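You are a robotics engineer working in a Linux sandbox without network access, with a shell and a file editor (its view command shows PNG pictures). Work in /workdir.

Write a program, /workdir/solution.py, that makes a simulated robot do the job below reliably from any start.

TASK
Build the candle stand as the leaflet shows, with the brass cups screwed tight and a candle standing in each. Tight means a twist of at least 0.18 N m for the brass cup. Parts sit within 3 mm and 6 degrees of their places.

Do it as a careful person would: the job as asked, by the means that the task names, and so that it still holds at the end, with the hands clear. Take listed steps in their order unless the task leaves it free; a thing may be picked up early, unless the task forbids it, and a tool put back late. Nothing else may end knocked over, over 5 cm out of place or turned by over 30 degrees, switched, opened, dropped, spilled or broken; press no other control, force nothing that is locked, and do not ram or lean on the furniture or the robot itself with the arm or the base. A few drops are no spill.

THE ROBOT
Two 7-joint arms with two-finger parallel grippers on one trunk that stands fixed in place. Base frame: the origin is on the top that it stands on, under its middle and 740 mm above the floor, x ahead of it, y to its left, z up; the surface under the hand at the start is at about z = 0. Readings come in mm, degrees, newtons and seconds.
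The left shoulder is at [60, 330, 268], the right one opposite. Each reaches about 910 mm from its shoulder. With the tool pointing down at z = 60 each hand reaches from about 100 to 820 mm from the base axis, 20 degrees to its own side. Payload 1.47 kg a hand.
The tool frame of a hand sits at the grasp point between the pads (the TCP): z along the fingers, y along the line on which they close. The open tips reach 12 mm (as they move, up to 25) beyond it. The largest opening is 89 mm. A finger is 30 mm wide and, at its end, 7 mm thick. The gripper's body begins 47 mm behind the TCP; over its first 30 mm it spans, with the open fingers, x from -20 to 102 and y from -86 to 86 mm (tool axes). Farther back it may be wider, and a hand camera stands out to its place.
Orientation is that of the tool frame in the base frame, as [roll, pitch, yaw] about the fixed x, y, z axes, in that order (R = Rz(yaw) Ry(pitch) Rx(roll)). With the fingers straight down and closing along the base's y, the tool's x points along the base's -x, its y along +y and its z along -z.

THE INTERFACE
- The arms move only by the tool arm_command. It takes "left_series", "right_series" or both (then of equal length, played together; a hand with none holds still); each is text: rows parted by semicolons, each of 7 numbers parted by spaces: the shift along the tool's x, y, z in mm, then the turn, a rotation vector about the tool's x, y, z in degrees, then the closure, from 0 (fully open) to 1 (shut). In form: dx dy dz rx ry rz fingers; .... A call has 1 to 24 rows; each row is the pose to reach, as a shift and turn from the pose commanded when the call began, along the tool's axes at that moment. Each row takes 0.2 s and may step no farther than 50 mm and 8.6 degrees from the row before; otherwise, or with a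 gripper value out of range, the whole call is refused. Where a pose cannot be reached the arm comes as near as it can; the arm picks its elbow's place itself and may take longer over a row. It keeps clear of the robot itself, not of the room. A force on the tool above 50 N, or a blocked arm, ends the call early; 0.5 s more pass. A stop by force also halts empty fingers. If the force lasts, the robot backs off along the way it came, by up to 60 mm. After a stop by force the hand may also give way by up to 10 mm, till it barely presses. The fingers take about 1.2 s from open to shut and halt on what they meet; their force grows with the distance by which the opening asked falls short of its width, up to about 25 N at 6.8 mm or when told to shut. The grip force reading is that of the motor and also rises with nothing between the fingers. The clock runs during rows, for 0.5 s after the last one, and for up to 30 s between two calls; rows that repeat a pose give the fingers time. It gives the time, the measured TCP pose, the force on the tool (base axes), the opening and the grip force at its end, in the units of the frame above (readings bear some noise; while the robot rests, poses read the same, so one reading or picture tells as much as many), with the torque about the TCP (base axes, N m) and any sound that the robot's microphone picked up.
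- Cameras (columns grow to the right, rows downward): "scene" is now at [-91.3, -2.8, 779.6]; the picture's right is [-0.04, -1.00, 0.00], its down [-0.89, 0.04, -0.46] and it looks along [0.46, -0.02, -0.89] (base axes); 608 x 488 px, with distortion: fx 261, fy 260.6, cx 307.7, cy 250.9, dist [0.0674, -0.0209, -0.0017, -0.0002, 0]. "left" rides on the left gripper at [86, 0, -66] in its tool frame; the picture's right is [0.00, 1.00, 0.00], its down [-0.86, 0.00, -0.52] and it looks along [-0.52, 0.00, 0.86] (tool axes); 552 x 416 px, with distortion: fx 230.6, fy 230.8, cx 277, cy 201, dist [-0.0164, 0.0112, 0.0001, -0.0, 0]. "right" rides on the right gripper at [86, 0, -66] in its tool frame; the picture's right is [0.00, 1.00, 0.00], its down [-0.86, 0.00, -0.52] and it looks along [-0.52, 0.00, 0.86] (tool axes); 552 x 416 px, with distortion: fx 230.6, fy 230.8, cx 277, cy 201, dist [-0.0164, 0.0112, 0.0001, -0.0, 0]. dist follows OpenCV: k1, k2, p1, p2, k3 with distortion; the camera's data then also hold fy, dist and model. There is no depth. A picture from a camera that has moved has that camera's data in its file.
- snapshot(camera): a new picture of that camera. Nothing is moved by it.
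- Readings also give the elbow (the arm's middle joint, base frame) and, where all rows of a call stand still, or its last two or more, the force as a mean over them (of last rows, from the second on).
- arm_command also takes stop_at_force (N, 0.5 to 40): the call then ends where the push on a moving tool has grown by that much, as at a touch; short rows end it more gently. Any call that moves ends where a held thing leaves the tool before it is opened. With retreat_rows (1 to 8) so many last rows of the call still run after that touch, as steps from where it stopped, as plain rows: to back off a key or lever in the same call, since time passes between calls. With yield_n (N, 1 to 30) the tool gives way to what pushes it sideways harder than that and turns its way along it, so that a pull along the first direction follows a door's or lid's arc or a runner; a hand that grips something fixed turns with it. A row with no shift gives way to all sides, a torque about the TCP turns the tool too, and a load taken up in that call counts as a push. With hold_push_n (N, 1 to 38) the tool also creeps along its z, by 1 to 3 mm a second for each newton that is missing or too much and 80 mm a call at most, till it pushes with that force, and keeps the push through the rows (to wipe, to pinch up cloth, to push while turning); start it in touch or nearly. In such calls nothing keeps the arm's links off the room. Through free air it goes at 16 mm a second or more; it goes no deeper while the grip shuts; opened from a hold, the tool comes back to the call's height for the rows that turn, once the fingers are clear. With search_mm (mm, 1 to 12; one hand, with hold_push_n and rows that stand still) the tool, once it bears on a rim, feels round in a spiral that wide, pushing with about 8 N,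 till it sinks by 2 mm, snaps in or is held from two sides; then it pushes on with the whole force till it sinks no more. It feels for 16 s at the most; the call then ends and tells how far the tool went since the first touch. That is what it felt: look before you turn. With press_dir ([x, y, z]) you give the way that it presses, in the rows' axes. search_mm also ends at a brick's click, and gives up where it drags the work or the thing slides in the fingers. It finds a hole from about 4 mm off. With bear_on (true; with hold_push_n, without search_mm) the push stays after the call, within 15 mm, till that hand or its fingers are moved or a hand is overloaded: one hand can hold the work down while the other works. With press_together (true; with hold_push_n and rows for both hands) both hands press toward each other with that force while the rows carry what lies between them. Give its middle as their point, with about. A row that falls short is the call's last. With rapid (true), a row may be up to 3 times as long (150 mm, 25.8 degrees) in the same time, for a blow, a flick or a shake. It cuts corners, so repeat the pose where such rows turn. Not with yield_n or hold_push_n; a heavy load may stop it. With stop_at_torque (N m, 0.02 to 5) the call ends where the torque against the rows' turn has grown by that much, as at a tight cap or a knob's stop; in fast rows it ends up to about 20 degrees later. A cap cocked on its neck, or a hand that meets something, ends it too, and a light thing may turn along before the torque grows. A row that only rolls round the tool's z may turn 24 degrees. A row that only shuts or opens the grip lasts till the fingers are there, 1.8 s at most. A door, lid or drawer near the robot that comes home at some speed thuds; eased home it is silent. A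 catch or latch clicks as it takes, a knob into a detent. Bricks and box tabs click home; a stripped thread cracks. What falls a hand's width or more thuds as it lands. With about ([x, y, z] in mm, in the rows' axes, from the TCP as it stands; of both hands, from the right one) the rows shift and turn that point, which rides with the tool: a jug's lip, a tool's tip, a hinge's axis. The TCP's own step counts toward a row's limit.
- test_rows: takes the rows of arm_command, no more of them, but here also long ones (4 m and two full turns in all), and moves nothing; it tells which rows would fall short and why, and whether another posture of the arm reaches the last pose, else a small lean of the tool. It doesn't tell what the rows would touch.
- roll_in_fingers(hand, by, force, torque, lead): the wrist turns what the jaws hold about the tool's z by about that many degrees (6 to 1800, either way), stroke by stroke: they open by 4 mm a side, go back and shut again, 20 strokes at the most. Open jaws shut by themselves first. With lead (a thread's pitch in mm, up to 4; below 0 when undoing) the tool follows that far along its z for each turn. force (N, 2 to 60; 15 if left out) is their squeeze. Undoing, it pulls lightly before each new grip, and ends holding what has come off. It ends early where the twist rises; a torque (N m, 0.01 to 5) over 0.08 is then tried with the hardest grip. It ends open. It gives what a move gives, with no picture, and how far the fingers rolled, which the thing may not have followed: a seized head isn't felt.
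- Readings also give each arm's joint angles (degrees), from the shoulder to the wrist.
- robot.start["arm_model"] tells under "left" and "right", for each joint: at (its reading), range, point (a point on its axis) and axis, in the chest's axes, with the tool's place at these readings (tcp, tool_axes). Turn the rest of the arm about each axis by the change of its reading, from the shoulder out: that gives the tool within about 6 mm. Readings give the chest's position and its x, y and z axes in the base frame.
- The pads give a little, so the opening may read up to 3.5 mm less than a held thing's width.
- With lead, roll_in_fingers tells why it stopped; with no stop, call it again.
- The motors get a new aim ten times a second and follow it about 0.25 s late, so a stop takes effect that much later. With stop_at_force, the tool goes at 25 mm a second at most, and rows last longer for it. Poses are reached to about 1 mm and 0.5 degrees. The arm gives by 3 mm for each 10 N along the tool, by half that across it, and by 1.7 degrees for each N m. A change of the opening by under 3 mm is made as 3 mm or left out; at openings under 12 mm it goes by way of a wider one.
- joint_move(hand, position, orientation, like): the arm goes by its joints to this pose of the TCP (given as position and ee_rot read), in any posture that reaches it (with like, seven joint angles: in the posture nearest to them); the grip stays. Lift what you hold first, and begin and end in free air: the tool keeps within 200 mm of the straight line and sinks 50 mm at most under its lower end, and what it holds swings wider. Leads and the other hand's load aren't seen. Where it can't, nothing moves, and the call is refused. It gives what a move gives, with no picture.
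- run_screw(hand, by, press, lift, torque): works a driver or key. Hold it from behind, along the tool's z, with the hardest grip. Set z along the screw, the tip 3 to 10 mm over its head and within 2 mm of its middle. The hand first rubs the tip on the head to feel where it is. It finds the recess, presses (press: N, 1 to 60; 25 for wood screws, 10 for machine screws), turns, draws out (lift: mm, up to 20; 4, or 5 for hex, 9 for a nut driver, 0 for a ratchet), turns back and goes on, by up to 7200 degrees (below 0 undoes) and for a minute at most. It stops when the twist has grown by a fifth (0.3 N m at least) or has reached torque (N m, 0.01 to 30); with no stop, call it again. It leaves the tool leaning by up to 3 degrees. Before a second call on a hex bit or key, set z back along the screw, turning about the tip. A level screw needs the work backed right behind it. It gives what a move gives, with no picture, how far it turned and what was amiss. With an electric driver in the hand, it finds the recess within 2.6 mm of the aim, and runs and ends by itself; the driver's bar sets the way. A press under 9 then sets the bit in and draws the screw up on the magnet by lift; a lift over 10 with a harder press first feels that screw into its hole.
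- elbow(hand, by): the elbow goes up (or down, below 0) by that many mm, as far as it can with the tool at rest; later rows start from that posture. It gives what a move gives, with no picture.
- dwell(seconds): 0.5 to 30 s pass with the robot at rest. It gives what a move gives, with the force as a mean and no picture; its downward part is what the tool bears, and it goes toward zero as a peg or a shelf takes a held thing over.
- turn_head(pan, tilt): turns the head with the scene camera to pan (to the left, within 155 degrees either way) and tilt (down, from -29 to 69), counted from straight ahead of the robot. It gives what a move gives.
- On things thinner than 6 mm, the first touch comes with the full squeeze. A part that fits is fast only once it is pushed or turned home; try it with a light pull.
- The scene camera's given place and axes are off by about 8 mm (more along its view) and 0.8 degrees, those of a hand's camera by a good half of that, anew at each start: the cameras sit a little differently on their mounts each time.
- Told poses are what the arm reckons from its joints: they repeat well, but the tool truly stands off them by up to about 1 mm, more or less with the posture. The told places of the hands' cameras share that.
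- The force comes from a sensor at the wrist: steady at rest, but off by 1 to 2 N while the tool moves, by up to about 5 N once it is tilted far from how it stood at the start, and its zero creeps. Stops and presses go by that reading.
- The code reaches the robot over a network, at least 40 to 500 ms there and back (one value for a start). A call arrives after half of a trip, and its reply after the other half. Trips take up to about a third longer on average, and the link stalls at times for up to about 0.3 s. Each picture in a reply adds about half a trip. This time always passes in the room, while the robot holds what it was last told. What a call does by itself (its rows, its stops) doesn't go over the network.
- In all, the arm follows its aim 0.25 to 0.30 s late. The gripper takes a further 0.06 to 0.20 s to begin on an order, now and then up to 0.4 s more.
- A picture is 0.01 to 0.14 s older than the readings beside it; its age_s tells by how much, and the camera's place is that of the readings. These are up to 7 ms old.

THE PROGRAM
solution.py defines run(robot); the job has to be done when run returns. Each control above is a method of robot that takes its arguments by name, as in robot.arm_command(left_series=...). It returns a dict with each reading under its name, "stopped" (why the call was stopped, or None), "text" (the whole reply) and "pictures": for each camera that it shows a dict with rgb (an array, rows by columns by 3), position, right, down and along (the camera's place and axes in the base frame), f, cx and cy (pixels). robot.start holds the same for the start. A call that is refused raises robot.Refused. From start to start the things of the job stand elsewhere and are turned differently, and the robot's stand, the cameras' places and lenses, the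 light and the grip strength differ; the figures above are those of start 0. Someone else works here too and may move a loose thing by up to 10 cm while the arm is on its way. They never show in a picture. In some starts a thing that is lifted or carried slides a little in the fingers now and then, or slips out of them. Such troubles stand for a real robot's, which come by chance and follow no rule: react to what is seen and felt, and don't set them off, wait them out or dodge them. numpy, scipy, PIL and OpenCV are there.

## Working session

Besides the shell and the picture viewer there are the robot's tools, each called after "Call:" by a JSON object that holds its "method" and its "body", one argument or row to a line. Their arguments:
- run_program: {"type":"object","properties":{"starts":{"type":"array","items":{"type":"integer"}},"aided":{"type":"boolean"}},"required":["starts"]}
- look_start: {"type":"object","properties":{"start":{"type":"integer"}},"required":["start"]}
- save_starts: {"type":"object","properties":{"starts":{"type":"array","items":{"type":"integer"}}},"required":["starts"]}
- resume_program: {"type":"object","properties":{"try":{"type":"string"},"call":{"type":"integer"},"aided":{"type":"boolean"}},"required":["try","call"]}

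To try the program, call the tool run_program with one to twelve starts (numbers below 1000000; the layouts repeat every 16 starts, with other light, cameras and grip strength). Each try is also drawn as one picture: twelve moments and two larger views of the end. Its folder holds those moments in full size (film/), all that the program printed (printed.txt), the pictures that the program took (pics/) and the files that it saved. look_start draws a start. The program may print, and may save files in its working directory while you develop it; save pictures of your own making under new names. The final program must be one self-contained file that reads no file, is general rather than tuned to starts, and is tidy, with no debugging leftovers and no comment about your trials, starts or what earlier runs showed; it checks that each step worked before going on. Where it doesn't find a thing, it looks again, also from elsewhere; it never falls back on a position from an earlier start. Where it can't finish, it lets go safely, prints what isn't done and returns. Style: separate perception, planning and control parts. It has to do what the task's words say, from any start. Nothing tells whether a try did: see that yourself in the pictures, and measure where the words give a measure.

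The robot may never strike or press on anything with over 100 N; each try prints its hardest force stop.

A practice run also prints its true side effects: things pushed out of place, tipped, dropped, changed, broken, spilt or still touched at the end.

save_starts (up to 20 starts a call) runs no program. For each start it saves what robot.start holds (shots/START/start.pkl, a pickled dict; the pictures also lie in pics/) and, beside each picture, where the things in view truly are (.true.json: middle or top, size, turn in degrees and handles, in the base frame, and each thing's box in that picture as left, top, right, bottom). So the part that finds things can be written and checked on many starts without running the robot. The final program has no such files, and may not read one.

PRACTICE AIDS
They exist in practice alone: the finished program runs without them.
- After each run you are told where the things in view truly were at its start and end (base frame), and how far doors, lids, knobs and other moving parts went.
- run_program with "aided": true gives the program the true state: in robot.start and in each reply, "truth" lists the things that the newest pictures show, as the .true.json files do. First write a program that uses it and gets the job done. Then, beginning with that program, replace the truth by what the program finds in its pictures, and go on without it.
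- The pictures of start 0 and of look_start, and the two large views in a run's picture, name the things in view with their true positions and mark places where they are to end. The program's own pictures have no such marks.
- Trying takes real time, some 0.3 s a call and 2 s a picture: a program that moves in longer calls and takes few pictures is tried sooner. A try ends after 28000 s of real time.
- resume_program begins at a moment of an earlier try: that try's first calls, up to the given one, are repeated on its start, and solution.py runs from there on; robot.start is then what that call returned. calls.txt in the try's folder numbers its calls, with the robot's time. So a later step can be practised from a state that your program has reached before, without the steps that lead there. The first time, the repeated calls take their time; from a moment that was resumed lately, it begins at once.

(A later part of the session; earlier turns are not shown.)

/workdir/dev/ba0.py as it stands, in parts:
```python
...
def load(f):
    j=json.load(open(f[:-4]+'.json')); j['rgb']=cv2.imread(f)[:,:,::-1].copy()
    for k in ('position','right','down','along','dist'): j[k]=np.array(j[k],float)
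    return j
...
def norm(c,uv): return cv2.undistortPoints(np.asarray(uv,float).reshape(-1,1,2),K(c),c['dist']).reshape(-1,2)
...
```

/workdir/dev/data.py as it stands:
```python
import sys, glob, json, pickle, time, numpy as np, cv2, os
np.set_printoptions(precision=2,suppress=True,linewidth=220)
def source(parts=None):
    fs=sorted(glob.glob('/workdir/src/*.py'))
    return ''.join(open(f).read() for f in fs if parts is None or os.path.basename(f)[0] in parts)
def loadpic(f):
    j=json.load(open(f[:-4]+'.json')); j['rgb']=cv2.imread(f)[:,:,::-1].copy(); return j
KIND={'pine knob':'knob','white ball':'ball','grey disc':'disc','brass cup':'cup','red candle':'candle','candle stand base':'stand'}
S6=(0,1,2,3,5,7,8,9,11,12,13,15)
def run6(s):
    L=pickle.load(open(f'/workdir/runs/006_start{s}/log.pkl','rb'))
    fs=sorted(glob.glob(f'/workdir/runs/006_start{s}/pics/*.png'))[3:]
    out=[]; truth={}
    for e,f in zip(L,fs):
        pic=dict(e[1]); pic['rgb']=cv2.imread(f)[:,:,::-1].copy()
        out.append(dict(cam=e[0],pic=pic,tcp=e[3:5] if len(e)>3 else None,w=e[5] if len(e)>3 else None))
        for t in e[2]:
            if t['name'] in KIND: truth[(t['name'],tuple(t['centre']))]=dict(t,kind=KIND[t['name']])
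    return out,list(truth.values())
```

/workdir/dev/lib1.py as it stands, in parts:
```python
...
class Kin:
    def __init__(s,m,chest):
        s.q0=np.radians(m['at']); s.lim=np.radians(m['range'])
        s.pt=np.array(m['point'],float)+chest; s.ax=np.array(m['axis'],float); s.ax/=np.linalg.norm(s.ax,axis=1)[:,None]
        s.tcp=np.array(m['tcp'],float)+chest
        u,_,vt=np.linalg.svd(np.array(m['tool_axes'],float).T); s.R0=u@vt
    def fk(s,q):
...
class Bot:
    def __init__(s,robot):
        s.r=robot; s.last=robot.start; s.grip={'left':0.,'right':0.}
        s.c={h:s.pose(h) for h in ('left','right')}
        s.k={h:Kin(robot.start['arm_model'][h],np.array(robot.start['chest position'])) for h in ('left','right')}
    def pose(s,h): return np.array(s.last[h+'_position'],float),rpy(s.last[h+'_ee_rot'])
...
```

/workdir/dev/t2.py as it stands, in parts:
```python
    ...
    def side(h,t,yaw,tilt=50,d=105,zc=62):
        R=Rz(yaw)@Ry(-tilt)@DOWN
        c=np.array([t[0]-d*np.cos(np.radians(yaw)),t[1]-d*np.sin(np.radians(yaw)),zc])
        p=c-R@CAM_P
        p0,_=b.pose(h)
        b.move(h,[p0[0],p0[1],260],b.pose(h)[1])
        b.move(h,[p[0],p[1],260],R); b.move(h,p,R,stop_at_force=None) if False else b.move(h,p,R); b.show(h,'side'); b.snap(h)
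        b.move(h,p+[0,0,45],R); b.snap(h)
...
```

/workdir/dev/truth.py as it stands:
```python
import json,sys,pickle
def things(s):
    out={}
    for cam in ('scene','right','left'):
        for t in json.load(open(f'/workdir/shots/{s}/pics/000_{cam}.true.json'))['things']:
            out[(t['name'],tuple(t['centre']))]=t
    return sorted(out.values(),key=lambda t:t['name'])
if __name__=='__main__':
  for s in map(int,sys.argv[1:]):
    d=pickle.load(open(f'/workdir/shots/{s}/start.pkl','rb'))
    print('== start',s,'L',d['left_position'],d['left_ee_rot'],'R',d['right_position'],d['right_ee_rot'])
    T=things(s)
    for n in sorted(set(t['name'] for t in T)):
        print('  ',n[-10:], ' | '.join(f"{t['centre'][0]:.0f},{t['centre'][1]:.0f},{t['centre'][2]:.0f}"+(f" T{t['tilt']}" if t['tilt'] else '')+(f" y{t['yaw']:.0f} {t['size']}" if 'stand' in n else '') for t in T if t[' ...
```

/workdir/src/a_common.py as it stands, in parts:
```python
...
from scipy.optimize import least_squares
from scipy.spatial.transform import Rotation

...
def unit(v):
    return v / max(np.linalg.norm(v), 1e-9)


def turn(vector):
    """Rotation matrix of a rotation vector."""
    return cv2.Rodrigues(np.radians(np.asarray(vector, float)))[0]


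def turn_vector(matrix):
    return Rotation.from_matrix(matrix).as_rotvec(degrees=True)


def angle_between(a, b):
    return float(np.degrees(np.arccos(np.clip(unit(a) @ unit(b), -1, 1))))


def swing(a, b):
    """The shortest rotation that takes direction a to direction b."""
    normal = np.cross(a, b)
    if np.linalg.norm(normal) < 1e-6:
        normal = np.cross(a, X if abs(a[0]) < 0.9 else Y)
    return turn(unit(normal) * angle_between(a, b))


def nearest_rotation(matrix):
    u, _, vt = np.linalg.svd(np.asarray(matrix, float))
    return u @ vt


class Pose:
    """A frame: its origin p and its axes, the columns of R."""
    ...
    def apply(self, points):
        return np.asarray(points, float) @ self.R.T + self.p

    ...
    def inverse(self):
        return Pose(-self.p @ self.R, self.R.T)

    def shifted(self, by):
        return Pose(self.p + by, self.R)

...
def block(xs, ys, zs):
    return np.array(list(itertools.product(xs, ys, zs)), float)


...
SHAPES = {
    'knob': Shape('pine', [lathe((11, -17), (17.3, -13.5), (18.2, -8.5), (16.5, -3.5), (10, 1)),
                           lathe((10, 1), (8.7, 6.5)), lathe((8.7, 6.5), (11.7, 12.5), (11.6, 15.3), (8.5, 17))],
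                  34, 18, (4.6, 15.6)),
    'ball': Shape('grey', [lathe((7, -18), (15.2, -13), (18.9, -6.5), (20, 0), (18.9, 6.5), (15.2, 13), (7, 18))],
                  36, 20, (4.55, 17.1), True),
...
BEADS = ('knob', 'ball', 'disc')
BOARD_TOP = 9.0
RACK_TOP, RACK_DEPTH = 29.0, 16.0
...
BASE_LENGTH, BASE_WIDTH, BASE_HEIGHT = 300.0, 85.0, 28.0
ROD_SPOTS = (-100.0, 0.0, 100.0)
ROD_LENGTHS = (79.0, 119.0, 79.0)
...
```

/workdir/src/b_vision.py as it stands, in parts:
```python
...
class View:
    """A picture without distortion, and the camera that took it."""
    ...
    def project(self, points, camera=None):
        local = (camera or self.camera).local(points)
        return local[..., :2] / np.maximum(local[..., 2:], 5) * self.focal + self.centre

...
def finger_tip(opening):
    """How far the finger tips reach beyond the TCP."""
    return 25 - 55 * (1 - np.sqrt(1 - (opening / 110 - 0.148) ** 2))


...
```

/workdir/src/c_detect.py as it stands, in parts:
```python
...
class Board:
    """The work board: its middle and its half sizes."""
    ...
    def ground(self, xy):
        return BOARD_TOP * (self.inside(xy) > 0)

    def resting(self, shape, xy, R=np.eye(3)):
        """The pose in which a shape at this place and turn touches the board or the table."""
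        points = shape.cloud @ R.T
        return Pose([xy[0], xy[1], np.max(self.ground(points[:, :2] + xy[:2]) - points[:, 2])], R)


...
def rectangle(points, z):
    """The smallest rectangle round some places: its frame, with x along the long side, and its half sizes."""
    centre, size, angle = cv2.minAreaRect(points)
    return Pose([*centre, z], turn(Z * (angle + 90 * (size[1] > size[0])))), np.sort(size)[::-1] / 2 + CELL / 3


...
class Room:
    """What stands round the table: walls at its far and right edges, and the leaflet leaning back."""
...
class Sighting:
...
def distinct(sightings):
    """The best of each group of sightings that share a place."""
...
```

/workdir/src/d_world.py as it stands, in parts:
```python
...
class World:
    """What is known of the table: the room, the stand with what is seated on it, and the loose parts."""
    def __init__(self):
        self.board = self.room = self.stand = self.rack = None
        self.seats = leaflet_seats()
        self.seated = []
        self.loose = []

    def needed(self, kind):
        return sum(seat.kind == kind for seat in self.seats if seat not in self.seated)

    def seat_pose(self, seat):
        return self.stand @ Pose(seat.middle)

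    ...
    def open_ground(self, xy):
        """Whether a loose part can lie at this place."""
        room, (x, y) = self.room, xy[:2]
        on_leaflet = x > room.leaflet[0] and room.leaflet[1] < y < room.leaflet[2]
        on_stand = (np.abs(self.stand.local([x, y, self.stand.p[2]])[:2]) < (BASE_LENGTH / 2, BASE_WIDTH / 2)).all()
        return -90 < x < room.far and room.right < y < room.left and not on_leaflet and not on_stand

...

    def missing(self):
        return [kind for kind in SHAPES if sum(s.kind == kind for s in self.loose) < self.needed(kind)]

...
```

```bash
cd /workdir; python3 - <<'E'
s=open('src/d_world.py').read()
s=s.replace("""        self.loose = []

    def needed""","""        self.loose = []
        self.doubtful = []      # places where a close look did not find what a far one had shown

    def needed""")
s=s.replace("""        self.loose = []
        for kind in SHAPES:
            ranked = distinct([s for s in found if s.kind == kind])
""","""        for s in found:
            s.quality -= 0.15 * sum(np.linalg.norm(s.pose.p - place) < 8 for place in self.doubtful)
        self.loose = []
        for kind in SHAPES:
            ranked = distinct([s for s in found if s.kind == kind and self.open_ground(s.pose.p)])
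""")
s=s.replace("""    def missing(self):""","""    def forget(self, part):
        self.doubtful.append(part.pose.p)
        self.loose = [s for s in self.loose if s is not part]

    def missing(self):""")
open('src/d_world.py','w').write(s)
E
cat > src/e_plan.py <<'E'


# ======================================================================================
# Planning
# ======================================================================================

DOWN = np.diag([-1.0, 1.0, -1.0])   # the tool's axes with the fingers straight down
FULL_OPENING = 88.7
APPROACH = 55.0     # length of the last, straight stretch toward a part
LOOK_GAP = 25.0     # how far over its rod a part is held for the last look
STROKE_STEP = 23.0  # roll of one row when screwing


def other_side(side):
    return 'left' if side == 'right' else 'right'


def hand_pose(side, position, heading, lean=0.0):
    """A pose given for the right hand, mirrored for the left; its camera looks toward the heading."""
    mirror = 1 if side == 'right' else -1
    return Pose(np.array(position) * (1, mirror, 1), turn(Z * heading * mirror) @ turn(Y * -lean) @ DOWN)


LOOKOUTS = [((470, -70, 320), 180), ((330, -110, 290), 200, -12), ((470, -330, 320), 180),
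            ((400, -230, 300), 110), ((400, -230, 260), 50), ((400, -230, 260), -90)]
OTHER_LOOKOUTS = [((430, -200, 230), 150, -25), ((430, -200, 200), 180, 20), ((420, -30, 260), 90),
                  ((420, -380, 260), 215), ((330, -60, 260), 0), ((440, -350, 260), -20)]
RESTS = [((340, -400, 300), 180), ((500, -420, 420), 180), ((330, -430, 560), 180)]


def line_of_balls(a, b, radius):
    count = int(np.linalg.norm(np.subtract(b, a)) / radius) + 2
    return np.c_[np.linspace(a, b, count), np.full(count, radius)]


def part_balls(kind, pose):
    """Spheres (x, y, z, radius) that cover a part."""
    if kind == 'candle':
        return line_of_balls(pose.apply(Z * -48), pose.apply(Z * 55), 12.0)
    return np.array([[*pose.p, np.linalg.norm(SHAPES[kind].cloud, axis=1).max()]])


def rod_balls(stand, rod):
    foot = X * ROD_SPOTS[rod]
    return line_of_balls(stand.apply(foot), stand.apply(foot + Z * (ROD_LENGTHS[rod] - 4)), 6.0)


BODY_BALLS = np.vstack([[(0, 0, 5, 60)], line_of_balls((0, 0, 40), (-10, 0, 110), 34),
                        line_of_balls((-120, 0, 95), (50, 0, 95), 34), line_of_balls((-10, 0, 110), (-110, 0, 780), 38)] +
                       [line_of_balls(foot, foot + Z * 290, 64) for foot in ARM_FEET.values()])


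def box(xs, ys, zs, frame=Pose()):
    """A box that spans these ranges in a frame: its pose and its half sizes."""
    spans = np.array([xs, ys, zs], float)
    return frame @ Pose(spans.mean(1)), np.abs(spans[:, 1] - spans[:, 0]) / 2


def box_distance(local, half):
    beyond = np.abs(local) - half
    return np.linalg.norm(np.maximum(beyond, 0), axis=-1) + np.minimum(beyond.max(-1), 0)


def hand_boxes(opening):
    """The middles and half sizes of boxes that cover a hand, in tool axes."""
    tip, pad, knuckle = finger_tip(opening), opening / 2, 54 + 0.36 * opening
    boxes = [box((-24, 24), (-52, 52), (-80, -45)), box((-38, 38), (-45, 45), (-180, -80)),
             box((-57, -30), (-18, 18), (-117, -80)), box((72, 108), (-22, 22), (-96, -63)),
             box((36, 85), (-22, 22), (-125, -85))]
    for s in (-1, 1):
        boxes += [box((-15, 15), (s * pad, s * (pad + 7)), (tip - 10, tip)),
                  box((-15, 15), (s * pad, s * (pad + 13)), (tip - 38, tip - 10)),
                  box((-12, 12), (s * (pad - 3), s * (pad + 30)), (tip - 55, tip - 38)),
                  box((-12, 12), (s * 20, s * knuckle), (-85, tip - 55))]
    return np.array([pose.p for pose, _ in boxes]), np.array([half for _, half in boxes])


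def tip_points(opening):
    """Points along the edges of the finger tips, in tool axes."""
    pad = opening / 2
    return block(np.linspace(-15, 15, 5), (-pad - 7, -pad, pad, pad + 7), (finger_tip(opening),))


def ground_gap(board, points):
    """How far points lie over the board or the table, allowing for doubt about the board's edge."""
    return points[..., 2] - BOARD_TOP * (board.inside(points) > -3)


@dataclass
class Obstacles:
    balls: np.ndarray
    boxes: list
    board: Board
    top: float      # height of the tallest thing on the table

    def box_gap(self, points):
        return np.min([box_distance(pose.local(points), half) for pose, half in self.boxes], axis=0)

    def hand_gap(self, p, R, opening):
        """For each pose of a hand, its distance from the obstacles; below 0 also where it meets the ground."""
        middles, halves = hand_boxes(opening)
        corners = (middles[:, None] + halves[:, None] * block((-1, 1), (-1, 1), (-1, 1))).reshape(-1, 3)
        points = p[:, None] + np.vstack([corners, tip_points(opening)]) @ R.transpose(0, 2, 1)
        gap = self.box_gap(points).min(1)
        local = (self.balls[:, :3] - p[:, None]) @ R
        pose, ball = np.nonzero(np.linalg.norm(local + Z * 75, axis=2) < 160 + self.balls[:, 3])
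        np.minimum.at(gap, pose, box_distance(local[pose, ball, None] - middles, halves).min(1) - self.balls[ball, 3])
        return np.where(ground_gap(self.board, points).min(1) < 1.0, -1.0, gap)

    def ball_gap(self, balls):
        """For each set of spheres (n x m x 4), its distance from the obstacles."""
        centres, radii = balls[..., :3], balls[..., 3]
        apart = cdist(centres.reshape(-1, 3), self.balls[:, :3]) - self.balls[:, 3]
        return (np.minimum(apart.min(1).reshape(radii.shape), self.box_gap(centres)) - radii).min(1)


def obstacles_of(world, idle_arm, but_part=None, but_rod=None, but_stand=False):
    """All that a working arm must keep clear of; before the first survey, a cautious guess."""
    room = world.room or Room(730.0, -540.0, 650.0, (730.0, 0.0, 0.0))
    everywhere = (-2000, 2000)
    boxes = [box((room.far - 20, 2000), everywhere, everywhere), box((-2000, -340), everywhere, everywhere),
             box(everywhere, (-2000, room.right + 20), everywhere), box(everywhere, (room.left + 300, 2000), everywhere)]
    foot, *span = room.leaflet
    if span[1] > span[0]:
        boxes.append(box((-12, 120), (span[0] - 15, span[1] + 15), (-60, 320), Pose([foot, 0, 0], turn(Y * 22))))
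    things = [part_balls(s.kind, s.pose) for s in world.loose if s is not but_part]
    if world.stand and not but_stand:
        boxes.append(box((-152, 152), (-44, 44), (-BASE_HEIGHT, 1), world.stand))
        things += [rod_balls(world.stand, rod) for rod in range(3) if rod != but_rod]
        things += [part_balls(seat.kind, world.seat_pose(seat)) for seat in world.seated if seat.rod != but_rod]
    if world.rack:
        boxes.append(box((-89, 89), (-23, 23), (-RACK_TOP, 1), world.rack))
    tops = [world.seat_pose(seat).p[2] + SHAPES[seat.kind].height / 2 + 10 for seat in world.seated]
    return Obstacles(np.vstack(things + [BODY_BALLS, idle_arm + (0, 0, 0, 15)]), boxes,
                     world.board or Board(Pose(), np.full(2, 2000.0)), max(tops + [160.0]))


class Arm:
    """The kinematics of one arm; its methods take many postures at once."""

    def __init__(self, side, start):
        model = start['arm_model'][side]
        chest = Pose(start['chest position'], nearest_rotation(np.transpose(start['chest axes'])))
        self.side = side
        self.reference, self.limits = np.array(model['at']), np.array(model['range'])
        self.points = chest.apply(model['point'])
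        self.axes = np.array([unit(chest.R @ axis) for axis in model['axis']])
        self.tool = chest @ Pose(model['tcp'], nearest_rotation(np.transpose(model['tool_axes'])))

    def frames(self, q):
        """The tool's places and axes, and a point on each joint's axis with that axis."""
        R, shift, points, axes = np.tile(np.eye(3), (len(q), 1, 1)), np.zeros((len(q), 3)), [], []
        for point, axis, angle in zip(self.points, self.axes, np.radians(q - self.reference).T[..., None, None]):
            points.append(R @ point + shift)
            axes.append(R @ axis)
            skew = np.cross(np.eye(3), axis)
            R = R @ (np.eye(3) + np.sin(angle) * skew + (1 - np.cos(angle)) * (skew @ skew))
            shift = points[-1] - R @ point
        return R @ self.tool.p + shift, R @ self.tool.R, np.stack(points, 1), np.stack(axes, 1)

    def follow(self, q, p, R, rounds=5, elbow_up=False):
        """The postures that the least joint motion from q leads to at these poses, and which of them are valid."""
        for _ in range(rounds):
            at, facing, points, axes = self.frames(q)
            miss = np.c_[(p - at) / 300, Rotation.from_matrix(R @ facing.transpose(0, 2, 1)).as_rotvec(),
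                         -np.radians(q[:, 2]) * elbow_up]
            swivel = np.tile(np.eye(7)[:, 2:3] * elbow_up, (len(q), 1, 1))
            gains = np.concatenate([np.cross(axes, at[:, None] - points) / 300, axes, swivel], 2)
            step = np.linalg.solve(gains @ gains.transpose(0, 2, 1) + 2e-4 * np.eye(7), gains @ miss[..., None])[..., 0]
            q = q + np.degrees(step * np.minimum(1, 0.6 / np.abs(step).max(1, keepdims=True).clip(1e-9)))
        if elbow_up:
            q[:, 6] = (q[:, 6] + 180) % 360 - 180
        spare = np.array([8, 6, 8, 5, 8, 8, 12])
        within = ((q > self.limits[:, 0] + spare) & (q < self.limits[:, 1] - spare)).all(1)
        return q, within & (np.abs(miss).max(1) < 4e-3) & (q[:, 3] > 36)

    def reach(self, p, R):
        """The postures with the elbow up that reach these poses, and which of them are valid."""
        wrist = p - 200 * R[:, :, 2] - self.points[0]
        q = np.tile([0.0, 0, 0, 115, 0, 70, 0], (len(p), 1))
        q[:, 0] = np.degrees(np.arctan2(wrist[:, 1], wrist[:, 0])) * self.axes[0, 2]
        _, facing, _, axes = self.frames(q)
        q[:, 6] = (Rotation.from_matrix(R @ facing.transpose(0, 2, 1)).as_rotvec(degrees=True) * axes[:, 6]).sum(1)
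        return self.follow(q, p, R, rounds=14, elbow_up=True)

    def posture(self, pose):
        q, valid = self.reach(pose.p[None], pose.R[None])
        return q[0] if valid[0] else None

    def pose(self, q):
        p, R, _, _ = self.frames(q[None])
        return Pose(p[0], R[0])

    def balls(self, q, whole=False):
        """Spheres that cover the moving links, or the hand as well."""
        p, R, points, axes = self.frames(q)
        shoulder, upper, elbow, wrist, flange = (points[:, k] for k in (1, 2, 3, 4, 6))
        corner = wrist - axes[:, 4] * ((wrist - elbow) * axes[:, 4]).sum(1, keepdims=True)
        spheres = [(shoulder + (upper - shoulder) * 0.75, 65), (upper, 65), (elbow, 72), (corner, 58), (wrist, 60)]
        spheres += [(corner + (wrist - corner) * k, 52) for k in (0.2, 0.4, 0.6, 0.8)]
        spheres += [(flange - R[:, :, 2] * k, 48) for k in (30, 70, 110)]
        if whole:
            spheres += [(p + R @ np.array(at, float), r) for at, r in (((0, 0, -15), 60), ((0, 0, -85), 80), ((85, 0, -85), 40))]
        return np.stack([np.c_[centre, np.full(len(q), radius)] for centre, radius in spheres], 1)

    def gap(self, q, obstacles, opening, load=None):
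        """For each posture, the distance from the obstacles of the arm, its hand and a load (spheres in tool axes)."""
        p, R, _, _ = self.frames(q)
        gap = np.minimum(obstacles.hand_gap(p, R, opening), obstacles.ball_gap(self.balls(q)))
        if load is None:
            return gap
        carried = np.dstack([p[:, None] + load[:, :3] @ R.transpose(0, 2, 1), np.tile(load[:, 3], (len(q), 1))])
        return np.minimum(gap, obstacles.ball_gap(carried))


def route(arm, start, goal, obstacles, opening, load=None, barred=(), depth=2):
    """Postures, ending with the goal, between which the arm can swing freely; or None."""
    def free(a, b):
        if any(np.abs(a - x).max() < 5 and np.abs(b - y).max() < 5 for x, y in barred):
            return False
        q = np.linspace(a, b, int(np.abs(b - a).max() / 3) + 3)
        path, gap = arm.frames(q)[0], arm.gap(q, obstacles, opening, load)
        way = unit(path[-1] - path[0])
        wide = np.linalg.norm(np.cross(path - path[0], way), axis=1).max() > 150
        sinks = path[:, 2].min() < min(path[0, 2], path[-1, 2]) - 35
        return not wide and not sinks and gap.min() > min(12, gap[0] - 2, gap[-1] - 2)

    if free(start, goal):
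        return [goal]
    if depth == 0:
        return None
    ends = arm.frames(np.array([start, goal]))[0]
    middle, home = ends.mean(0), np.array([380, 0.55 * arm.points[0, 1], max(ends[:, 2].max(), obstacles.top + 110)])
    R = arm.pose((start + goal) / 2).R
    R = swing(R[:, 2], -Z) @ R
    for place in (middle + Z * 50, (middle + home) / 2 + Z * 40, home, middle + Z * 130, home + Z * 120):
        via = arm.posture(Pose(place, R))
        if via is not None and arm.gap(via[None], obstacles, opening, load)[0] > 12:
            first = route(arm, start, via, obstacles, opening, load, barred, depth - 1)
            second = first and route(arm, via, goal, obstacles, opening, load, barred, depth - 1)
            if second:
                return first + second
    return None


@dataclass
class Dive:
    """A way down to a goal: from a hover at cruising height by way of a pose near the goal."""
    cost: float
    hover: Pose
    near: Pose
    goal: Pose
    posture: np.ndarray     # at the hover


def plan_dives(arm, goals, backs, obstacles, opening, hang, now):
    """Rates the dives to some goals, which are approached from goal + back; None where there is no way.

    hang is how far the hand and its load reach below the TCP; now is the arm's present posture.
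    """
    p, R = np.array([goal.p for goal in goals]), np.array([goal.R for goal in goals])
    near = p + backs
    hover = np.c_[near[:, :2], np.maximum(near[:, 2] + 20, obstacles.top + 25 + hang)]
    q, valid = arm.reach(hover, R)
    postures, gap = q, arm.gap(q, obstacles, opening)
    cost = np.abs(q[:, 6]) / 150 + np.abs(q - now).max(1) / 200 + np.abs(q[:, 4]) / 90
    for place in [hover + (near - hover) * k for k in (0.34, 0.67, 1)] + [near + (p - near) * k for k in (0.4, 0.7, 1)]:
        q, reached = arm.follow(q, place, R)
        valid &= reached
        gap = np.minimum(gap, arm.gap(q, obstacles, opening))
    cost += 4 * np.clip(1 - gap / 16, 0, 1) ** 2 + np.clip(q[:, 3] - 155, 0, 30) / 8 + np.clip(110 - q[:, 3], 0, 90) / 40
    cost += np.clip(15 - np.abs(q[:, 5]), 0, 15) / 10
    return [Dive(cost[k], Pose(hover[k], R[k]), Pose(near[k], R[k]), goals[k], postures[k])
            if valid[k] and gap[k] > 1.5 else None for k in range(len(goals))]


@dataclass
class Hold:
    """Where a part can be held: the height along its axis that the pads close on, and its width there."""
    line: float
    width: float
    band: tuple = (-np.inf, np.inf)     # heights that the pads must keep between


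HOLDS = {'knob': [Hold(-8.5, 36)], 'ball': [Hold(0, 40)], 'disc': [Hold(0, 48)], 'candle': [Hold(25, 22, (-10, np.inf))],
         'cup': [Hold(12, 29, (-2.5, np.inf)), Hold(-13, 17.4, (-np.inf, -8.5))]}
MOST_TOOL_LEAN = 55.0


@dataclass
class Grasp:
    cost: float
    tool: Pose
    grip: Pose      # the part in tool axes
    width: float

    @property
    def opening(self):
        return self.width + 18


def pad_grips(hold, pitch):
    """The poses of a tool, in a part's frame, that hold it at this pitch, with their costs; best first."""
    R, tip, grips = turn(Y * pitch) @ DOWN, finger_tip(hold.width), []
    for aside, inset in itertools.product((0, -4, 4, -8, 8, -10, 10), (14, 11, 8.5, 7, 6, 5, 4)):
        tool = Pose(Z * hold.line - R @ (aside, 0, tip - inset), R)
        heights = tool.apply(block((-15, 15), (0,), (tip,)))[:, 2]
        if hold.band[0] < heights.min() and heights.max() < hold.band[1]:
            firmness = min(inset, 15 - abs(aside))
            grips.append((0.5 * max(0, 6 - firmness) + 0.08 * (14 - inset) + 0.2 * abs(aside), tool))
    return sorted(grips, key=lambda grip: grip[0])


def grasps(part, board):
    """The ways to take a loose part that keep the fingers off the ground, best first."""
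    found = []
    for end in (1, -1) if SHAPES[part.kind].two_way else (1,):
        axis = end * part.pose.axis
        tilt = angle_between(axis, Z)
        frame = turn(Z * np.degrees(np.arctan2(axis[1], axis[0]))) @ turn(Y * tilt)
        pitches = [p for p in (*np.arange(-180, 180, 7.5), tilt, -tilt) if abs(p) <= 90 or not SHAPES[part.kind].two_way]
        for hold, pitch in itertools.product(HOLDS[part.kind], set(pitches)):
            grips = pad_grips(hold, pitch) if abs(abs(pitch) - tilt) <= MOST_TOOL_LEAN else []
            tips = np.vstack([tip_points(hold.width), tip_points(hold.width + 18)])
            tips = np.array([tool.apply(tips) for _, tool in grips])
            for spin in range(0, 360, 15) if grips else ():
                body = Pose(part.pose.p, frame @ turn(Z * spin))
                R = body.R @ grips[0][1].R
                lean = angle_between(R[:, 2], -Z)
                fits = np.flatnonzero(ground_gap(board, body.apply(tips)).min(1) > 2.2) if lean <= MOST_TOOL_LEAN else []
                if len(fits):
                    cost, tool = grips[fits[0]]
                    cost += 0.05 * lean + 0.08 * abs(pitch) + 3 * abs(R[2, 1])
                    found.append(Grasp(cost, body @ tool, tool.inverse(), hold.width))
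    return sorted(found, key=lambda grasp: grasp.cost)


def way_in(tool):
    """The offset from which a tool approaches a part: from above, but never across the fingers."""
    across = tool.R[:, 1]
    return APPROACH * unit(Z - across * across[2])


def pitch_of(grip):
    return angle_between(grip.axis, -Z)


def hang_of(kind):
    return 100.0 if kind == 'candle' else 45.0


def release_height(seat, grip, width):
    """How far above its seat a bead must be let go, so that the hand keeps off the rod and the stack."""
    if seat.kind not in BEADS:
        return 0.0
    half, (middles, halves) = SHAPES[seat.kind].height / 2, hand_boxes(width)
    lowest = max(0.5, 2 - half - grip.local(tip_points(width))[:, 2].min())
    rod = np.arange(0, seat.entry, 1.0)
    touches = box_distance(grip.apply(np.outer(rod - half, Z))[:, None] - middles, halves).min(1) < 8
    return max(lowest, seat.entry - rod[touches.argmax()]) if touches.any() else lowest


def plan_seating(arm, world, seat, grip, width, obstacles, now):
    """The dives that bring a part, held with this grip, to its seat; best first."""
    if pitch_of(grip) > (12 if seat.kind == 'cup' else MOST_TOOL_LEAN):
        return []
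    home, lift = world.seat_pose(seat), release_height(seat, grip, width)
    goals = [home @ Pose(Z * lift, turn(Z * spin)) @ grip.inverse() for spin in range(0, 360, 15)]
    dives = plan_dives(arm, goals, home.axis * (seat.entry - lift + LOOK_GAP), obstacles, width + 14, hang_of(seat.kind), now)
    dives = [dive for dive in dives if dive]
    for dive in dives:
        dive.cost += abs(dive.posture[6]) / 25 * (seat.kind == 'cup')
    return sorted(dives, key=lambda dive: dive.cost)


def free_spots(world, obstacles, kind):
    """Places in the middle of the board where a part can be put down, roomiest first."""
    spots = world.board.pose.apply(block(np.arange(-280, 281, 20), np.arange(-120, 121, 20), (25,)))
    room = obstacles.ball_gap(np.c_[spots, np.zeros(len(spots))][:, None])
    merit = np.minimum(room, 75) - np.abs(spots[:, 1]) / 25 - np.abs(spots[:, 0] - 370) / 25
    return [spots[k] for k in np.argsort(-merit)[:12:4] if room[k] > SHAPES[kind].radius + 12]


def plan_set_down(arm, world, kind, grip, width, obstacles, now):
    """The dives that put a held part down on the board, upright if the grip allows, else lying; best first."""
    upright = pitch_of(grip) <= MOST_TOOL_LEAN + 3
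    leans = [np.eye(3)] if upright else [turn(Y * 90), turn(Y * -90)]
    goals = []
    for spot, lean, spin in itertools.product(free_spots(world, obstacles, kind), leans, range(0, 360, 30)):
        body = world.board.resting(SHAPES[kind], spot, turn(Z * spin) @ lean @ swing(unit(grip.R[1] * (1, 1, 0)), Y))
        tool = body @ grip.inverse()
        if angle_between(tool.axis, -Z) <= MOST_TOOL_LEAN + 10:
            goals.append(tool.shifted(Z * max(0.0, 2 - ground_gap(world.board, tool.apply(tip_points(width))).min())))
    dives = plan_dives(arm, goals, Z * APPROACH, obstacles, width + 14, hang_of(kind), now) if goals else []
    return sorted((dive for dive in dives if dive), key=lambda dive: dive.cost)


@dataclass
class Fetch:
    """How to take a part; unless direct, it has to be put down and taken anew before it can be seated."""
    cost: float
    side: str
    rest: int       # where the other arm waits
    part: Sighting
    grasp: Grasp
    dive: Dive
    direct: bool


def plan_fetch(arm, world, part, seat, idle_arm, rest, now, barred):
    """The best way for one arm to take a part for a seat, or None. Barred are tool poses that did not work."""
    picking = obstacles_of(world, idle_arm, but_part=part)
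    seating = obstacles_of(world, idle_arm, but_part=part, but_rod=seat.rod)
    options = [g for g in grasps(part, world.board) if not any(
        np.linalg.norm(g.tool.p - pose.p) < 25 and np.linalg.norm(turn_vector(g.tool.R @ pose.R.T)) < 20 for pose in barred)]
    onward, best = {}, None

    def onward_cost(grasp):
        key = tuple(np.round([*grasp.grip.p, *grasp.grip.axis], 1))
        if key not in onward:
            coaxial = pitch_of(grasp.grip) < 1 and abs(grasp.grip.p[0]) < 1
            dives = plan_seating(arm, world, seat, grasp.grip, grasp.width, seating, now) if coaxial or seat.kind != 'cup' else []
            if dives:
                onward[key] = dives[0].cost, True
            else:
                dives = plan_set_down(arm, world, part.kind, grasp.grip, grasp.width, picking, now)
                onward[key] = dives[0].cost + 10 if dives else np.inf, False
        return onward[key]

    for _, group in itertools.groupby(enumerate(options), lambda option: option[0] // 48):
        group = [grasp for _, grasp in group]
        if best and group[0].cost + 1.5 > best.cost:
            break
        backs = np.array([way_in(g.tool) * (1.3 if part.kind == 'candle' else 1) for g in group])
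        opening = max(g.opening for g in group)
        for grasp, dive in zip(group, plan_dives(arm, [g.tool for g in group], backs, picking, opening, hang_of(part.kind), now)):
            if dive and (best is None or grasp.cost + dive.cost < best.cost):
                cost, direct = onward_cost(grasp)
                cost += grasp.cost + dive.cost
                if cost < (best.cost if best else np.inf):
                    best = Fetch(cost, arm.side, rest, part, grasp, dive, direct)
    return best


def plan_stroke(arm, q, obstacles, opening):
    """How many rows the hand may roll back and forth from this posture to screw."""
    start, counts = arm.pose(q), []
    for way in (-1, 1):
        posture, count = q[None], 0
        while count < 12:
            R = start.R @ turn(Z * way * STROKE_STEP * (count + 1))
            posture, valid = arm.follow(posture, start.p[None], R[None])
            if not valid[0] or abs(posture[0, 6]) > 150 or arm.gap(posture, obstacles, opening)[0] < 5:
                break
            count += 1
        counts.append(count)
    back = min(counts[0], max(6, 12 - counts[1]))
    return back, min(counts[1], 12 - back)


def rod_feet(stand):
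    return stand.apply(np.outer(ROD_SPOTS, X))


def stands_firmly(world):
    """Whether the stand is level and will not tip when its rods are pressed on."""
    if world.stand.tilt > 0.1:
        return False
    if world.stand.p[2] < BASE_HEIGHT + BOARD_TOP / 2:
        return True
    overhang = -world.board.inside(rod_feet(world.stand)).min()
    return 7 * (overhang + 3) < world.board.inside(world.stand.p)


def level_places(world):
    """Poses near by in which the stand lies flat on the board, clear of the loose parts; best first."""
    balls = np.vstack([part_balls(s.kind, s.pose) for s in world.loose])
    flat = swing(world.stand.axis, Z) @ world.stand.R
    half = np.array([BASE_LENGTH / 2, BASE_WIDTH / 2, 500])

    def room(pose):
        return (box_distance(pose.local(balls[:, :3]), half) - balls[:, 3]).min()

    found = []
    for *shift, spin in itertools.product(range(-120, 121, 6), range(-72, 73, 12), range(-48, 49, 6)):
        poses = [Pose([*world.stand.p[:2] + np.multiply(shift, k), BOARD_TOP + BASE_HEIGHT], turn(Z * spin * k) @ flat)
                 for k in (1,)]
        inside = world.board.inside(rod_feet(poses[0])).min()
        if inside > 10 and room(poses[0]) > 6:
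            cost = np.hypot(*shift) / 12 + abs(spin) / 10 + max(0, 45 - inside) / 12 + max(0, 35 - room(poses[0])) / 6
            found.append((cost, shift, spin))
    places = []
    for _, shift, spin in sorted(found):
        way = [Pose([*world.stand.p[:2] + np.multiply(shift, k), BOARD_TOP + BASE_HEIGHT], turn(Z * spin * k) @ flat)
               for k in (0.25, 0.5, 0.75, 1)]
        if min(map(room, way)) > min(5, room(world.stand) - 1):
            places.append(way[-1])
        if len(places) == 5:
            break
    return places


STAND_GRIP = Pose(Z * (ROD_LENGTHS[1] - 24), DOWN)    # the tool, in the stand's frame, when it holds the middle rod


def plan_stand_move(arm, world, place, obstacles, now):
    """A dive to the middle rod from which the stand can be carried to a place, or None."""
    grips = [Pose(R=turn(Z * spin)) @ STAND_GRIP for spin in range(0, 360, 15)]
    back = world.stand.axis * APPROACH
    taking = plan_dives(arm, [world.stand @ grip for grip in grips], back, obstacles, 30, 30, now)
    leaving = plan_dives(arm, [place @ grip for grip in grips], Z * APPROACH, obstacles, 30, 30, now)
    pairs = [(a, b) for a, b in zip(taking, leaving) if a and b and abs(a.posture[6] - b.posture[6]) < 120]
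    return min(pairs, key=lambda pair: pair[0].cost + pair[1].cost, default=None)
E
sed -i 's/^from scipy.spatial.transform import Rotation/from scipy.spatial.distance import cdist\nfrom scipy.spatial.transform import Rotation/' src/a_common.py
cat > dev/p1.py <<'E'
import sys; sys.path.insert(0,'/workdir/dev')
from data import *
from truth import things
def log(*a): pass
exec(source('abcde'))
BOARDS={7:(337,76,-90)}
EXTRA={9:[('ball',(165,-419,18),0)]}
def true_world(s):
    T=things(s); w=World(); st=pickle.load(open(f'/workdir/shots/{s}/start.pkl','rb'))
    b=[t for t in T if 'work board' in t['name']]; bx,by,yaw=BOARDS.get(s) or (*b[0]['centre'][:2],b[0]['yaw'])
    w.board=Board(Pose([bx,by,9],turn(Z*yaw)),np.array([450,175.]))
    ry=-24 if s==9 else by; rx=337 if s==9 else bx
    w.room=Room(rx+396,ry-615,ry+560,(rx+192,ry-210,ry+212))
    for t in T:
        k=KIND.get(t['name']); c=np.array(t['centre'],float)
        if k=='stand':
            R=turn(Z*t['yaw']); R=turn(Y*-t['tilt'])@R
            w.stand=Pose(c-R[:,2]*45.5,R)
            if not t['tilt']: w.stand.p[2]=37
        elif k:
            R=turn(Y*-t['tilt']) if k!='ball' else turn(Z*40)@turn(Y*t['tilt'])
            w.loose.append(Sighting(k,Pose(c,R),0.9))
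    for k,c,tl in EXTRA.get(s,[]): w.loose.append(Sighting(k,Pose(c),0.9))
    w.rack=rectangle(np.float32([x.pose.p[:2] for x in w.loose if x.kind=='candle']),RACK_TOP)[0]
    return w,{h:Arm(h,st) for h in ('left','right')},st
if __name__=='__main__':
  for s in map(int,sys.argv[1:]):
    w,arms,st=true_world(s); t0=time.time()
    restq={(h,k):arms[h].posture(hand_pose(h,*RESTS[k])) for h in arms for k in range(len(RESTS))}
    idle=lambda h,k: arms[other_side(h)].balls(restq[other_side(h),k][None],True)[0]
    msg=''
    if not stands_firmly(w):
        pl=level_places(w); msg=f'move {w.stand.p.round()} -> '
        if pl:
            mv=[plan_stand_move(arms[h],w,pl[0],obstacles_of(w,idle(h,0),but_stand=True),restq[h,0]) for h in arms]
            msg+=f'{pl[0].p.round()} turn {turn_vector(pl[0].R@w.stand.R.T)[2]:.0f} {[m and round(m[0].cost+m[1].cost,1) for m in mv]} {time.time()-t0:.1f}s'; w.stand=pl[0]
    print('==',s,msg); out=[]
    for seat in w.seats:
        t0=time.time()
        for k in range(len(RESTS)):
            P=[plan_fetch(arms[h],w,p,seat,idle(h,k),k,restq[h,0],[]) for h in arms for p in w.loose if p.kind==seat.kind]
            P=[p for p in P if p]
            if P: break
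        if not P: print('  NO PLAN',seat,[p.pose.p for p in w.loose if p.kind==seat.kind]); w.seated.append(seat); continue
        f=min(P,key=lambda f:f.cost); ob=obstacles_of(w,idle(f.side,k))
        r=route(arms[f.side],restq[f.side,0],f.dive.posture,ob,60)
        D=plan_seating(arms[f.side],w,seat,f.grasp.grip,f.grasp.width,obstacles_of(w,idle(f.side,k),f.part,seat.rod),f.dive.posture)
        r2=D and route(arms[f.side],f.dive.posture,D[0].posture,obstacles_of(w,idle(f.side,k),f.part),f.grasp.width,part_balls(seat.kind,f.grasp.grip))
        lean=angle_between(f.grasp.tool.axis,-Z)
        if f.cost>5 or not r or not r2 or len(r)+len(r2)>2 or k: print(f'  {seat.kind}{seat.rod} {f.part.pose.p.round().astype(int)} T{f.part.pose.tilt:.0f} {f.side[0]} rest{k} cost {f.cost:.1f} lean {lean:.0f} pitch {pitch_of(f.grasp.grip):.0f} grip {f.grasp.grip.p.round(1)} direct {f.direct} q {f.dive.posture.round().astype(int)} legs {r and len(r)} {r2 and len(r2)} {time.time()-t0:.1f}s')
        w.loose.remove(f.part); w.seated.append(seat)
E
time python3 dev/p1.py 0 1 2 3
```

```text
== 0 
  disc1 [279 242  19] T0 r rest0 cost 2.2 lean 0 pitch 0 grip [ 0.   0.  15.7] direct True q [ 69  29   0  78   0  73 -51] legs 2 1 1.6s
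  disc1 [ 204 -231   16] T24 l rest0 cost 3.9 lean 9 pitch 15 grip [ 0.   0.  16.7] direct True q [ 79  20   0  92 -10  67  83] legs 2 1 1.1s
== 1 move [143.  16.  36.] -> [203.  28.  37.] turn 0 [np.float64(1.1), np.float64(1.1)] 0.5s
  knob1 [-22 102  17] T0 l rest0 cost 6.6 lean 0 pitch 0 grip [0.  0.  9.6] direct True q [ 110  -48    0  155    0   73 -160] legs 2 3 0.9s
  disc1 [ 243 -316   19] T0 r rest0 cost 6.4 lean 15 pitch 15 grip [ 0.   0.  18.7] direct True q [  3 -45   0 152   1  88   3] legs 1 1 1.4s
  ball1 [ 393 -270   27] T0 r rest0 cost 5.1 lean 7 pitch 7 grip [ 0.   0.  12.7] direct True q [  13  -31    0  146   -6   59 -134] legs 1 1 1.2s
  disc1 [223 361  19] T0 l rest0 cost 6.8 lean 15 pitch 15 grip [ 0.   0.  18.7] direct True q [-12 -50   0 154   1  91   3] legs 1 1 0.8s
== 2 
  ball1 [  95 -244   18] T0 l rest0 cost 6.1 lean 23 pitch 23 grip [-0.   0.  15.2] direct True q [ 82   7   0 114  20  42 129] legs 2 1 1.1s
  cup1 [ 504 -256   27] T0 r rest0 cost 14.9 lean 7 pitch 7 grip [ 1.6  0.  25.5] direct False q [ 13  -2   0 119  -8  65 -73] legs 1 1 2.5s
== 3 
  knob1 [100  43  17] T0 r rest0 cost 7.8 lean 23 pitch 23 grip [ 6.7  0.  12.3] direct True q [ 77  -3   0 119  12  84  28] legs 1 1 1.0s
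  disc1 [ 205 -354   17] T29 l rest0 cost 9.0 lean 15 pitch 30 grip [ 0.   0.  16.7] direct True q [ 78  31   0  78   1  56 104] legs 2 1 0.8s
real	1m18.987s
user	1m18.881s
sys	0m0.079s
```

```bash
cd /workdir; python3 - <<'E'
s=open('src/e_plan.py').read()
s=s.replace("""        return line_of_balls(pose.apply(Z * -48), pose.apply(Z * 55), 12.0)
""","""        return np.array([[*pose.apply(Z * z), r] for z, r in [*((z, 12) for z in range(-46, 39, 12)), (48, 9.5), (60, 5)]])
""")
s=s.replace("""                    cost += 0.05 * lean + 0.08 * abs(pitch) + 3 * abs(R[2, 1])
""","""                    cost += 0.05 * lean + 0.08 * abs(pitch) + 1.5 * (abs(pitch) > 1) + 3 * abs(R[2, 1])
""")
open('src/e_plan.py','w').write(s)
E
cat > dev/o1.py <<'E'
import sys; sys.path.insert(0,'/workdir/dev')
from p1 import *
ims=[]
for s in (0,7):
    w,arms,st=true_world(s); v=View(st['pictures']['scene'],np.zeros(6))
    im=cv2.resize(np.clip(v.rgb[:,:,::-1]*1.3,0,255).astype(np.uint8),None,fx=1.5,fy=1.5)
    B=np.vstack([arms[h].balls(np.array([st[h+'_joint angles']]),True)[0] for h in arms]+[BODY_BALLS[:-40:2]])
    for b in B:
        d=unit(b[:3]-v.camera.p); F=swing(Z,d); a=np.linspace(0,6.3,30)
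        if v.camera.local(b[:3])[2]<b[3]+20: continue
        P=b[:3]+b[3]*np.c_[np.cos(a),np.sin(a),0*a]@F.T
        cv2.polylines(im,[(v.project(P)*1.5).astype(np.int32)],True,(0,0,255))
    ims.append(im)
cv2.imwrite('dev/v.png',np.hstack(ims))
E
python3 dev/o1.py; (python3 dev/p1.py 2 4 5 6 7 8 9 > /tmp/a.txt &  python3 dev/p1.py 10 11 12 13 14 15 > /tmp/b.txt; wait); cat /tmp/a.txt /tmp/b.txt | grep -v "cost [0-5]\.[0-9] " | sed 's/  */ /g'
```

```text
== 2 
 ball1 [ 95 -244 18] T0 l rest0 cost 7.6 lean 23 pitch 23 grip [-0. 0. 15.2] direct True q [ 82 7 0 114 20 42 129] legs 2 1 0.9s
 cup1 [ 504 -256 27] T0 r rest0 cost 16.4 lean 7 pitch 7 grip [ 1.6 0. 25.5] direct False q [ 13 -2 0 119 -8 65 -73] legs 1 1 2.5s
== 4 
== 5 move [238. -5. 37.] -> [238. -5. 37.] turn -18 [np.float64(0.9), np.float64(0.9)] 0.5s
 knob1 [199 319 21] T39 r rest0 cost 13.8 lean 9 pitch 38 grip [ 2.8 0. 11.4] direct True q [78 29 0 80 -1 62 90] legs 2 1 0.9s
 disc1 [ 249 -292 19] T0 l rest0 cost 7.1 lean 7 pitch 7 grip [-0. 0. 17.7] direct True q [ 74 31 0 77 -4 66 -149] legs 2 1 0.6s
== 6 move [197. 23. 36.] -> [227. 23. 37.] turn 24 [np.float64(0.9), np.float64(1.1)] 0.4s
 disc1 [ 273 -359 19] T0 r rest0 cost 6.5 lean 7 pitch 7 grip [-0. 0. 17.7] direct True q [ -7 -47 0 153 -1 81 -7] legs 1 1 0.8s
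== 7 
 disc1 [250 337 19] T0 l rest0 cost 7.7 lean 15 pitch 15 grip [ 0. 0. 18.7] direct True q [ -2 -44 0 151 0 88 -2] legs 1 1 1.8s
 disc1 [103 22 10] T0 r rest0 cost 9.6 lean 15 pitch 15 grip [ 0. 0. 18.7] direct True q [ 74 -16 0 133 14 72 54] legs 1 1 0.9s
== 8 
 ball1 [ 199 -418 27] T0 r rest0 cost 6.8 lean 15 pitch 15 grip [ 0. 0. 12.7] direct True q [-32 -51 0 154 0 91 -2] legs 1 1 1.0s
 disc1 [150 -47 15] T20 l rest0 cost 6.7 lean 14 pitch 15 grip [ 0. 0. 17.7] direct True q [ 84 -6 0 122 -11 74 45] legs 1 1 1.1s
== 9 move [167. -23. 37.] -> [179. -23. 37.] turn -18 [np.float64(1.0), np.float64(0.9)] 0.4s
 knob1 [ 43 233 17] T0 r rest0 cost 13.3 lean 23 pitch 23 grip [ 6.7 0. 12.3] direct True q [ 93 5 0 119 -12 36 -153] legs 2 1 1.1s
 ball2 [ 165 -419 18] T0 r rest0 cost 10.9 lean 22 pitch 23 grip [10. 0. 18.7] direct True q [-42 -50 0 154 1 98 3] legs 1 2 2.5s
 ball1 [ 600 -303 19] T80 r rest0 cost 13.6 lean 50 pitch 52 grip [-8. 0. 17.7] direct True q [-13 6 0 121 63 53 -90] legs 1 None 1.7s
 disc1 [ 232 -450 19] T0 r rest0 cost 6.7 lean 7 pitch 7 grip [-0. 0. 17.7] direct True q [-34 -48 0 154 -1 82 -4] legs 1 1 0.8s
== 10 move [196. 25. 37.] -> [256. 25. 37.] turn -48 [np.float64(1.2), np.float64(1.1)] 0.4s
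 knob1 [264 347 26] T0 l rest0 cost 7.2 lean 7 pitch 7 grip [-1.1 0. 11.7] direct True q [ -4 -49 0 154 -1 82 -4] legs 1 1 0.7s
== 11 
 ball1 [ 176 -340 19] T100 l rest0 cost 23.9 lean 32 pitch 68 grip [ 0. 0. 15.2] direct False q [ 71 32 0 79 35 61 -85] legs 2 [] 0.6s
== 12 
 knob1 [151 251 17] T0 r rest0 cost 6.5 lean 7 pitch 7 grip [-1.1 0. 11.7] direct True q [78 24 0 84 8 73 76] legs 2 1 0.8s
 disc1 [ 265 -305 19] T0 r rest0 cost 6.7 lean 7 pitch 7 grip [-0. 0. 17.7] direct True q [ 6 -49 0 154 1 82 6] legs 1 1 1.4s
 disc1 [227 411 19] T0 l rest0 cost 7.8 lean 15 pitch 15 grip [ 0. 0. 18.7] direct True q [-27 -45 0 152 1 88 3] legs 1 1 0.8s
== 13 move [238. -37. 37.] -> [238. -37. 37.] turn 24 [np.float64(0.9), np.float64(0.9)] 0.4s
 disc1 [ 223 -398 19] T0 r rest0 cost 8.0 lean 15 pitch 15 grip [ 0. 0. 18.7] direct True q [-21 -47 0 153 -1 89 -5] legs 1 1 0.8s
== 14 move [183. -32. 34.] -> [231. -32. 37.] turn 0 [np.float64(1.1), np.float64(1.3)] 0.3s
== 15 
 disc1 [ 218 -339 19] T0 l rest0 cost 8.3 lean 15 pitch 15 grip [-0. 0. 18.7] direct True q [ 76 32 0 78 4 56 -16] legs None None 1.4s
```

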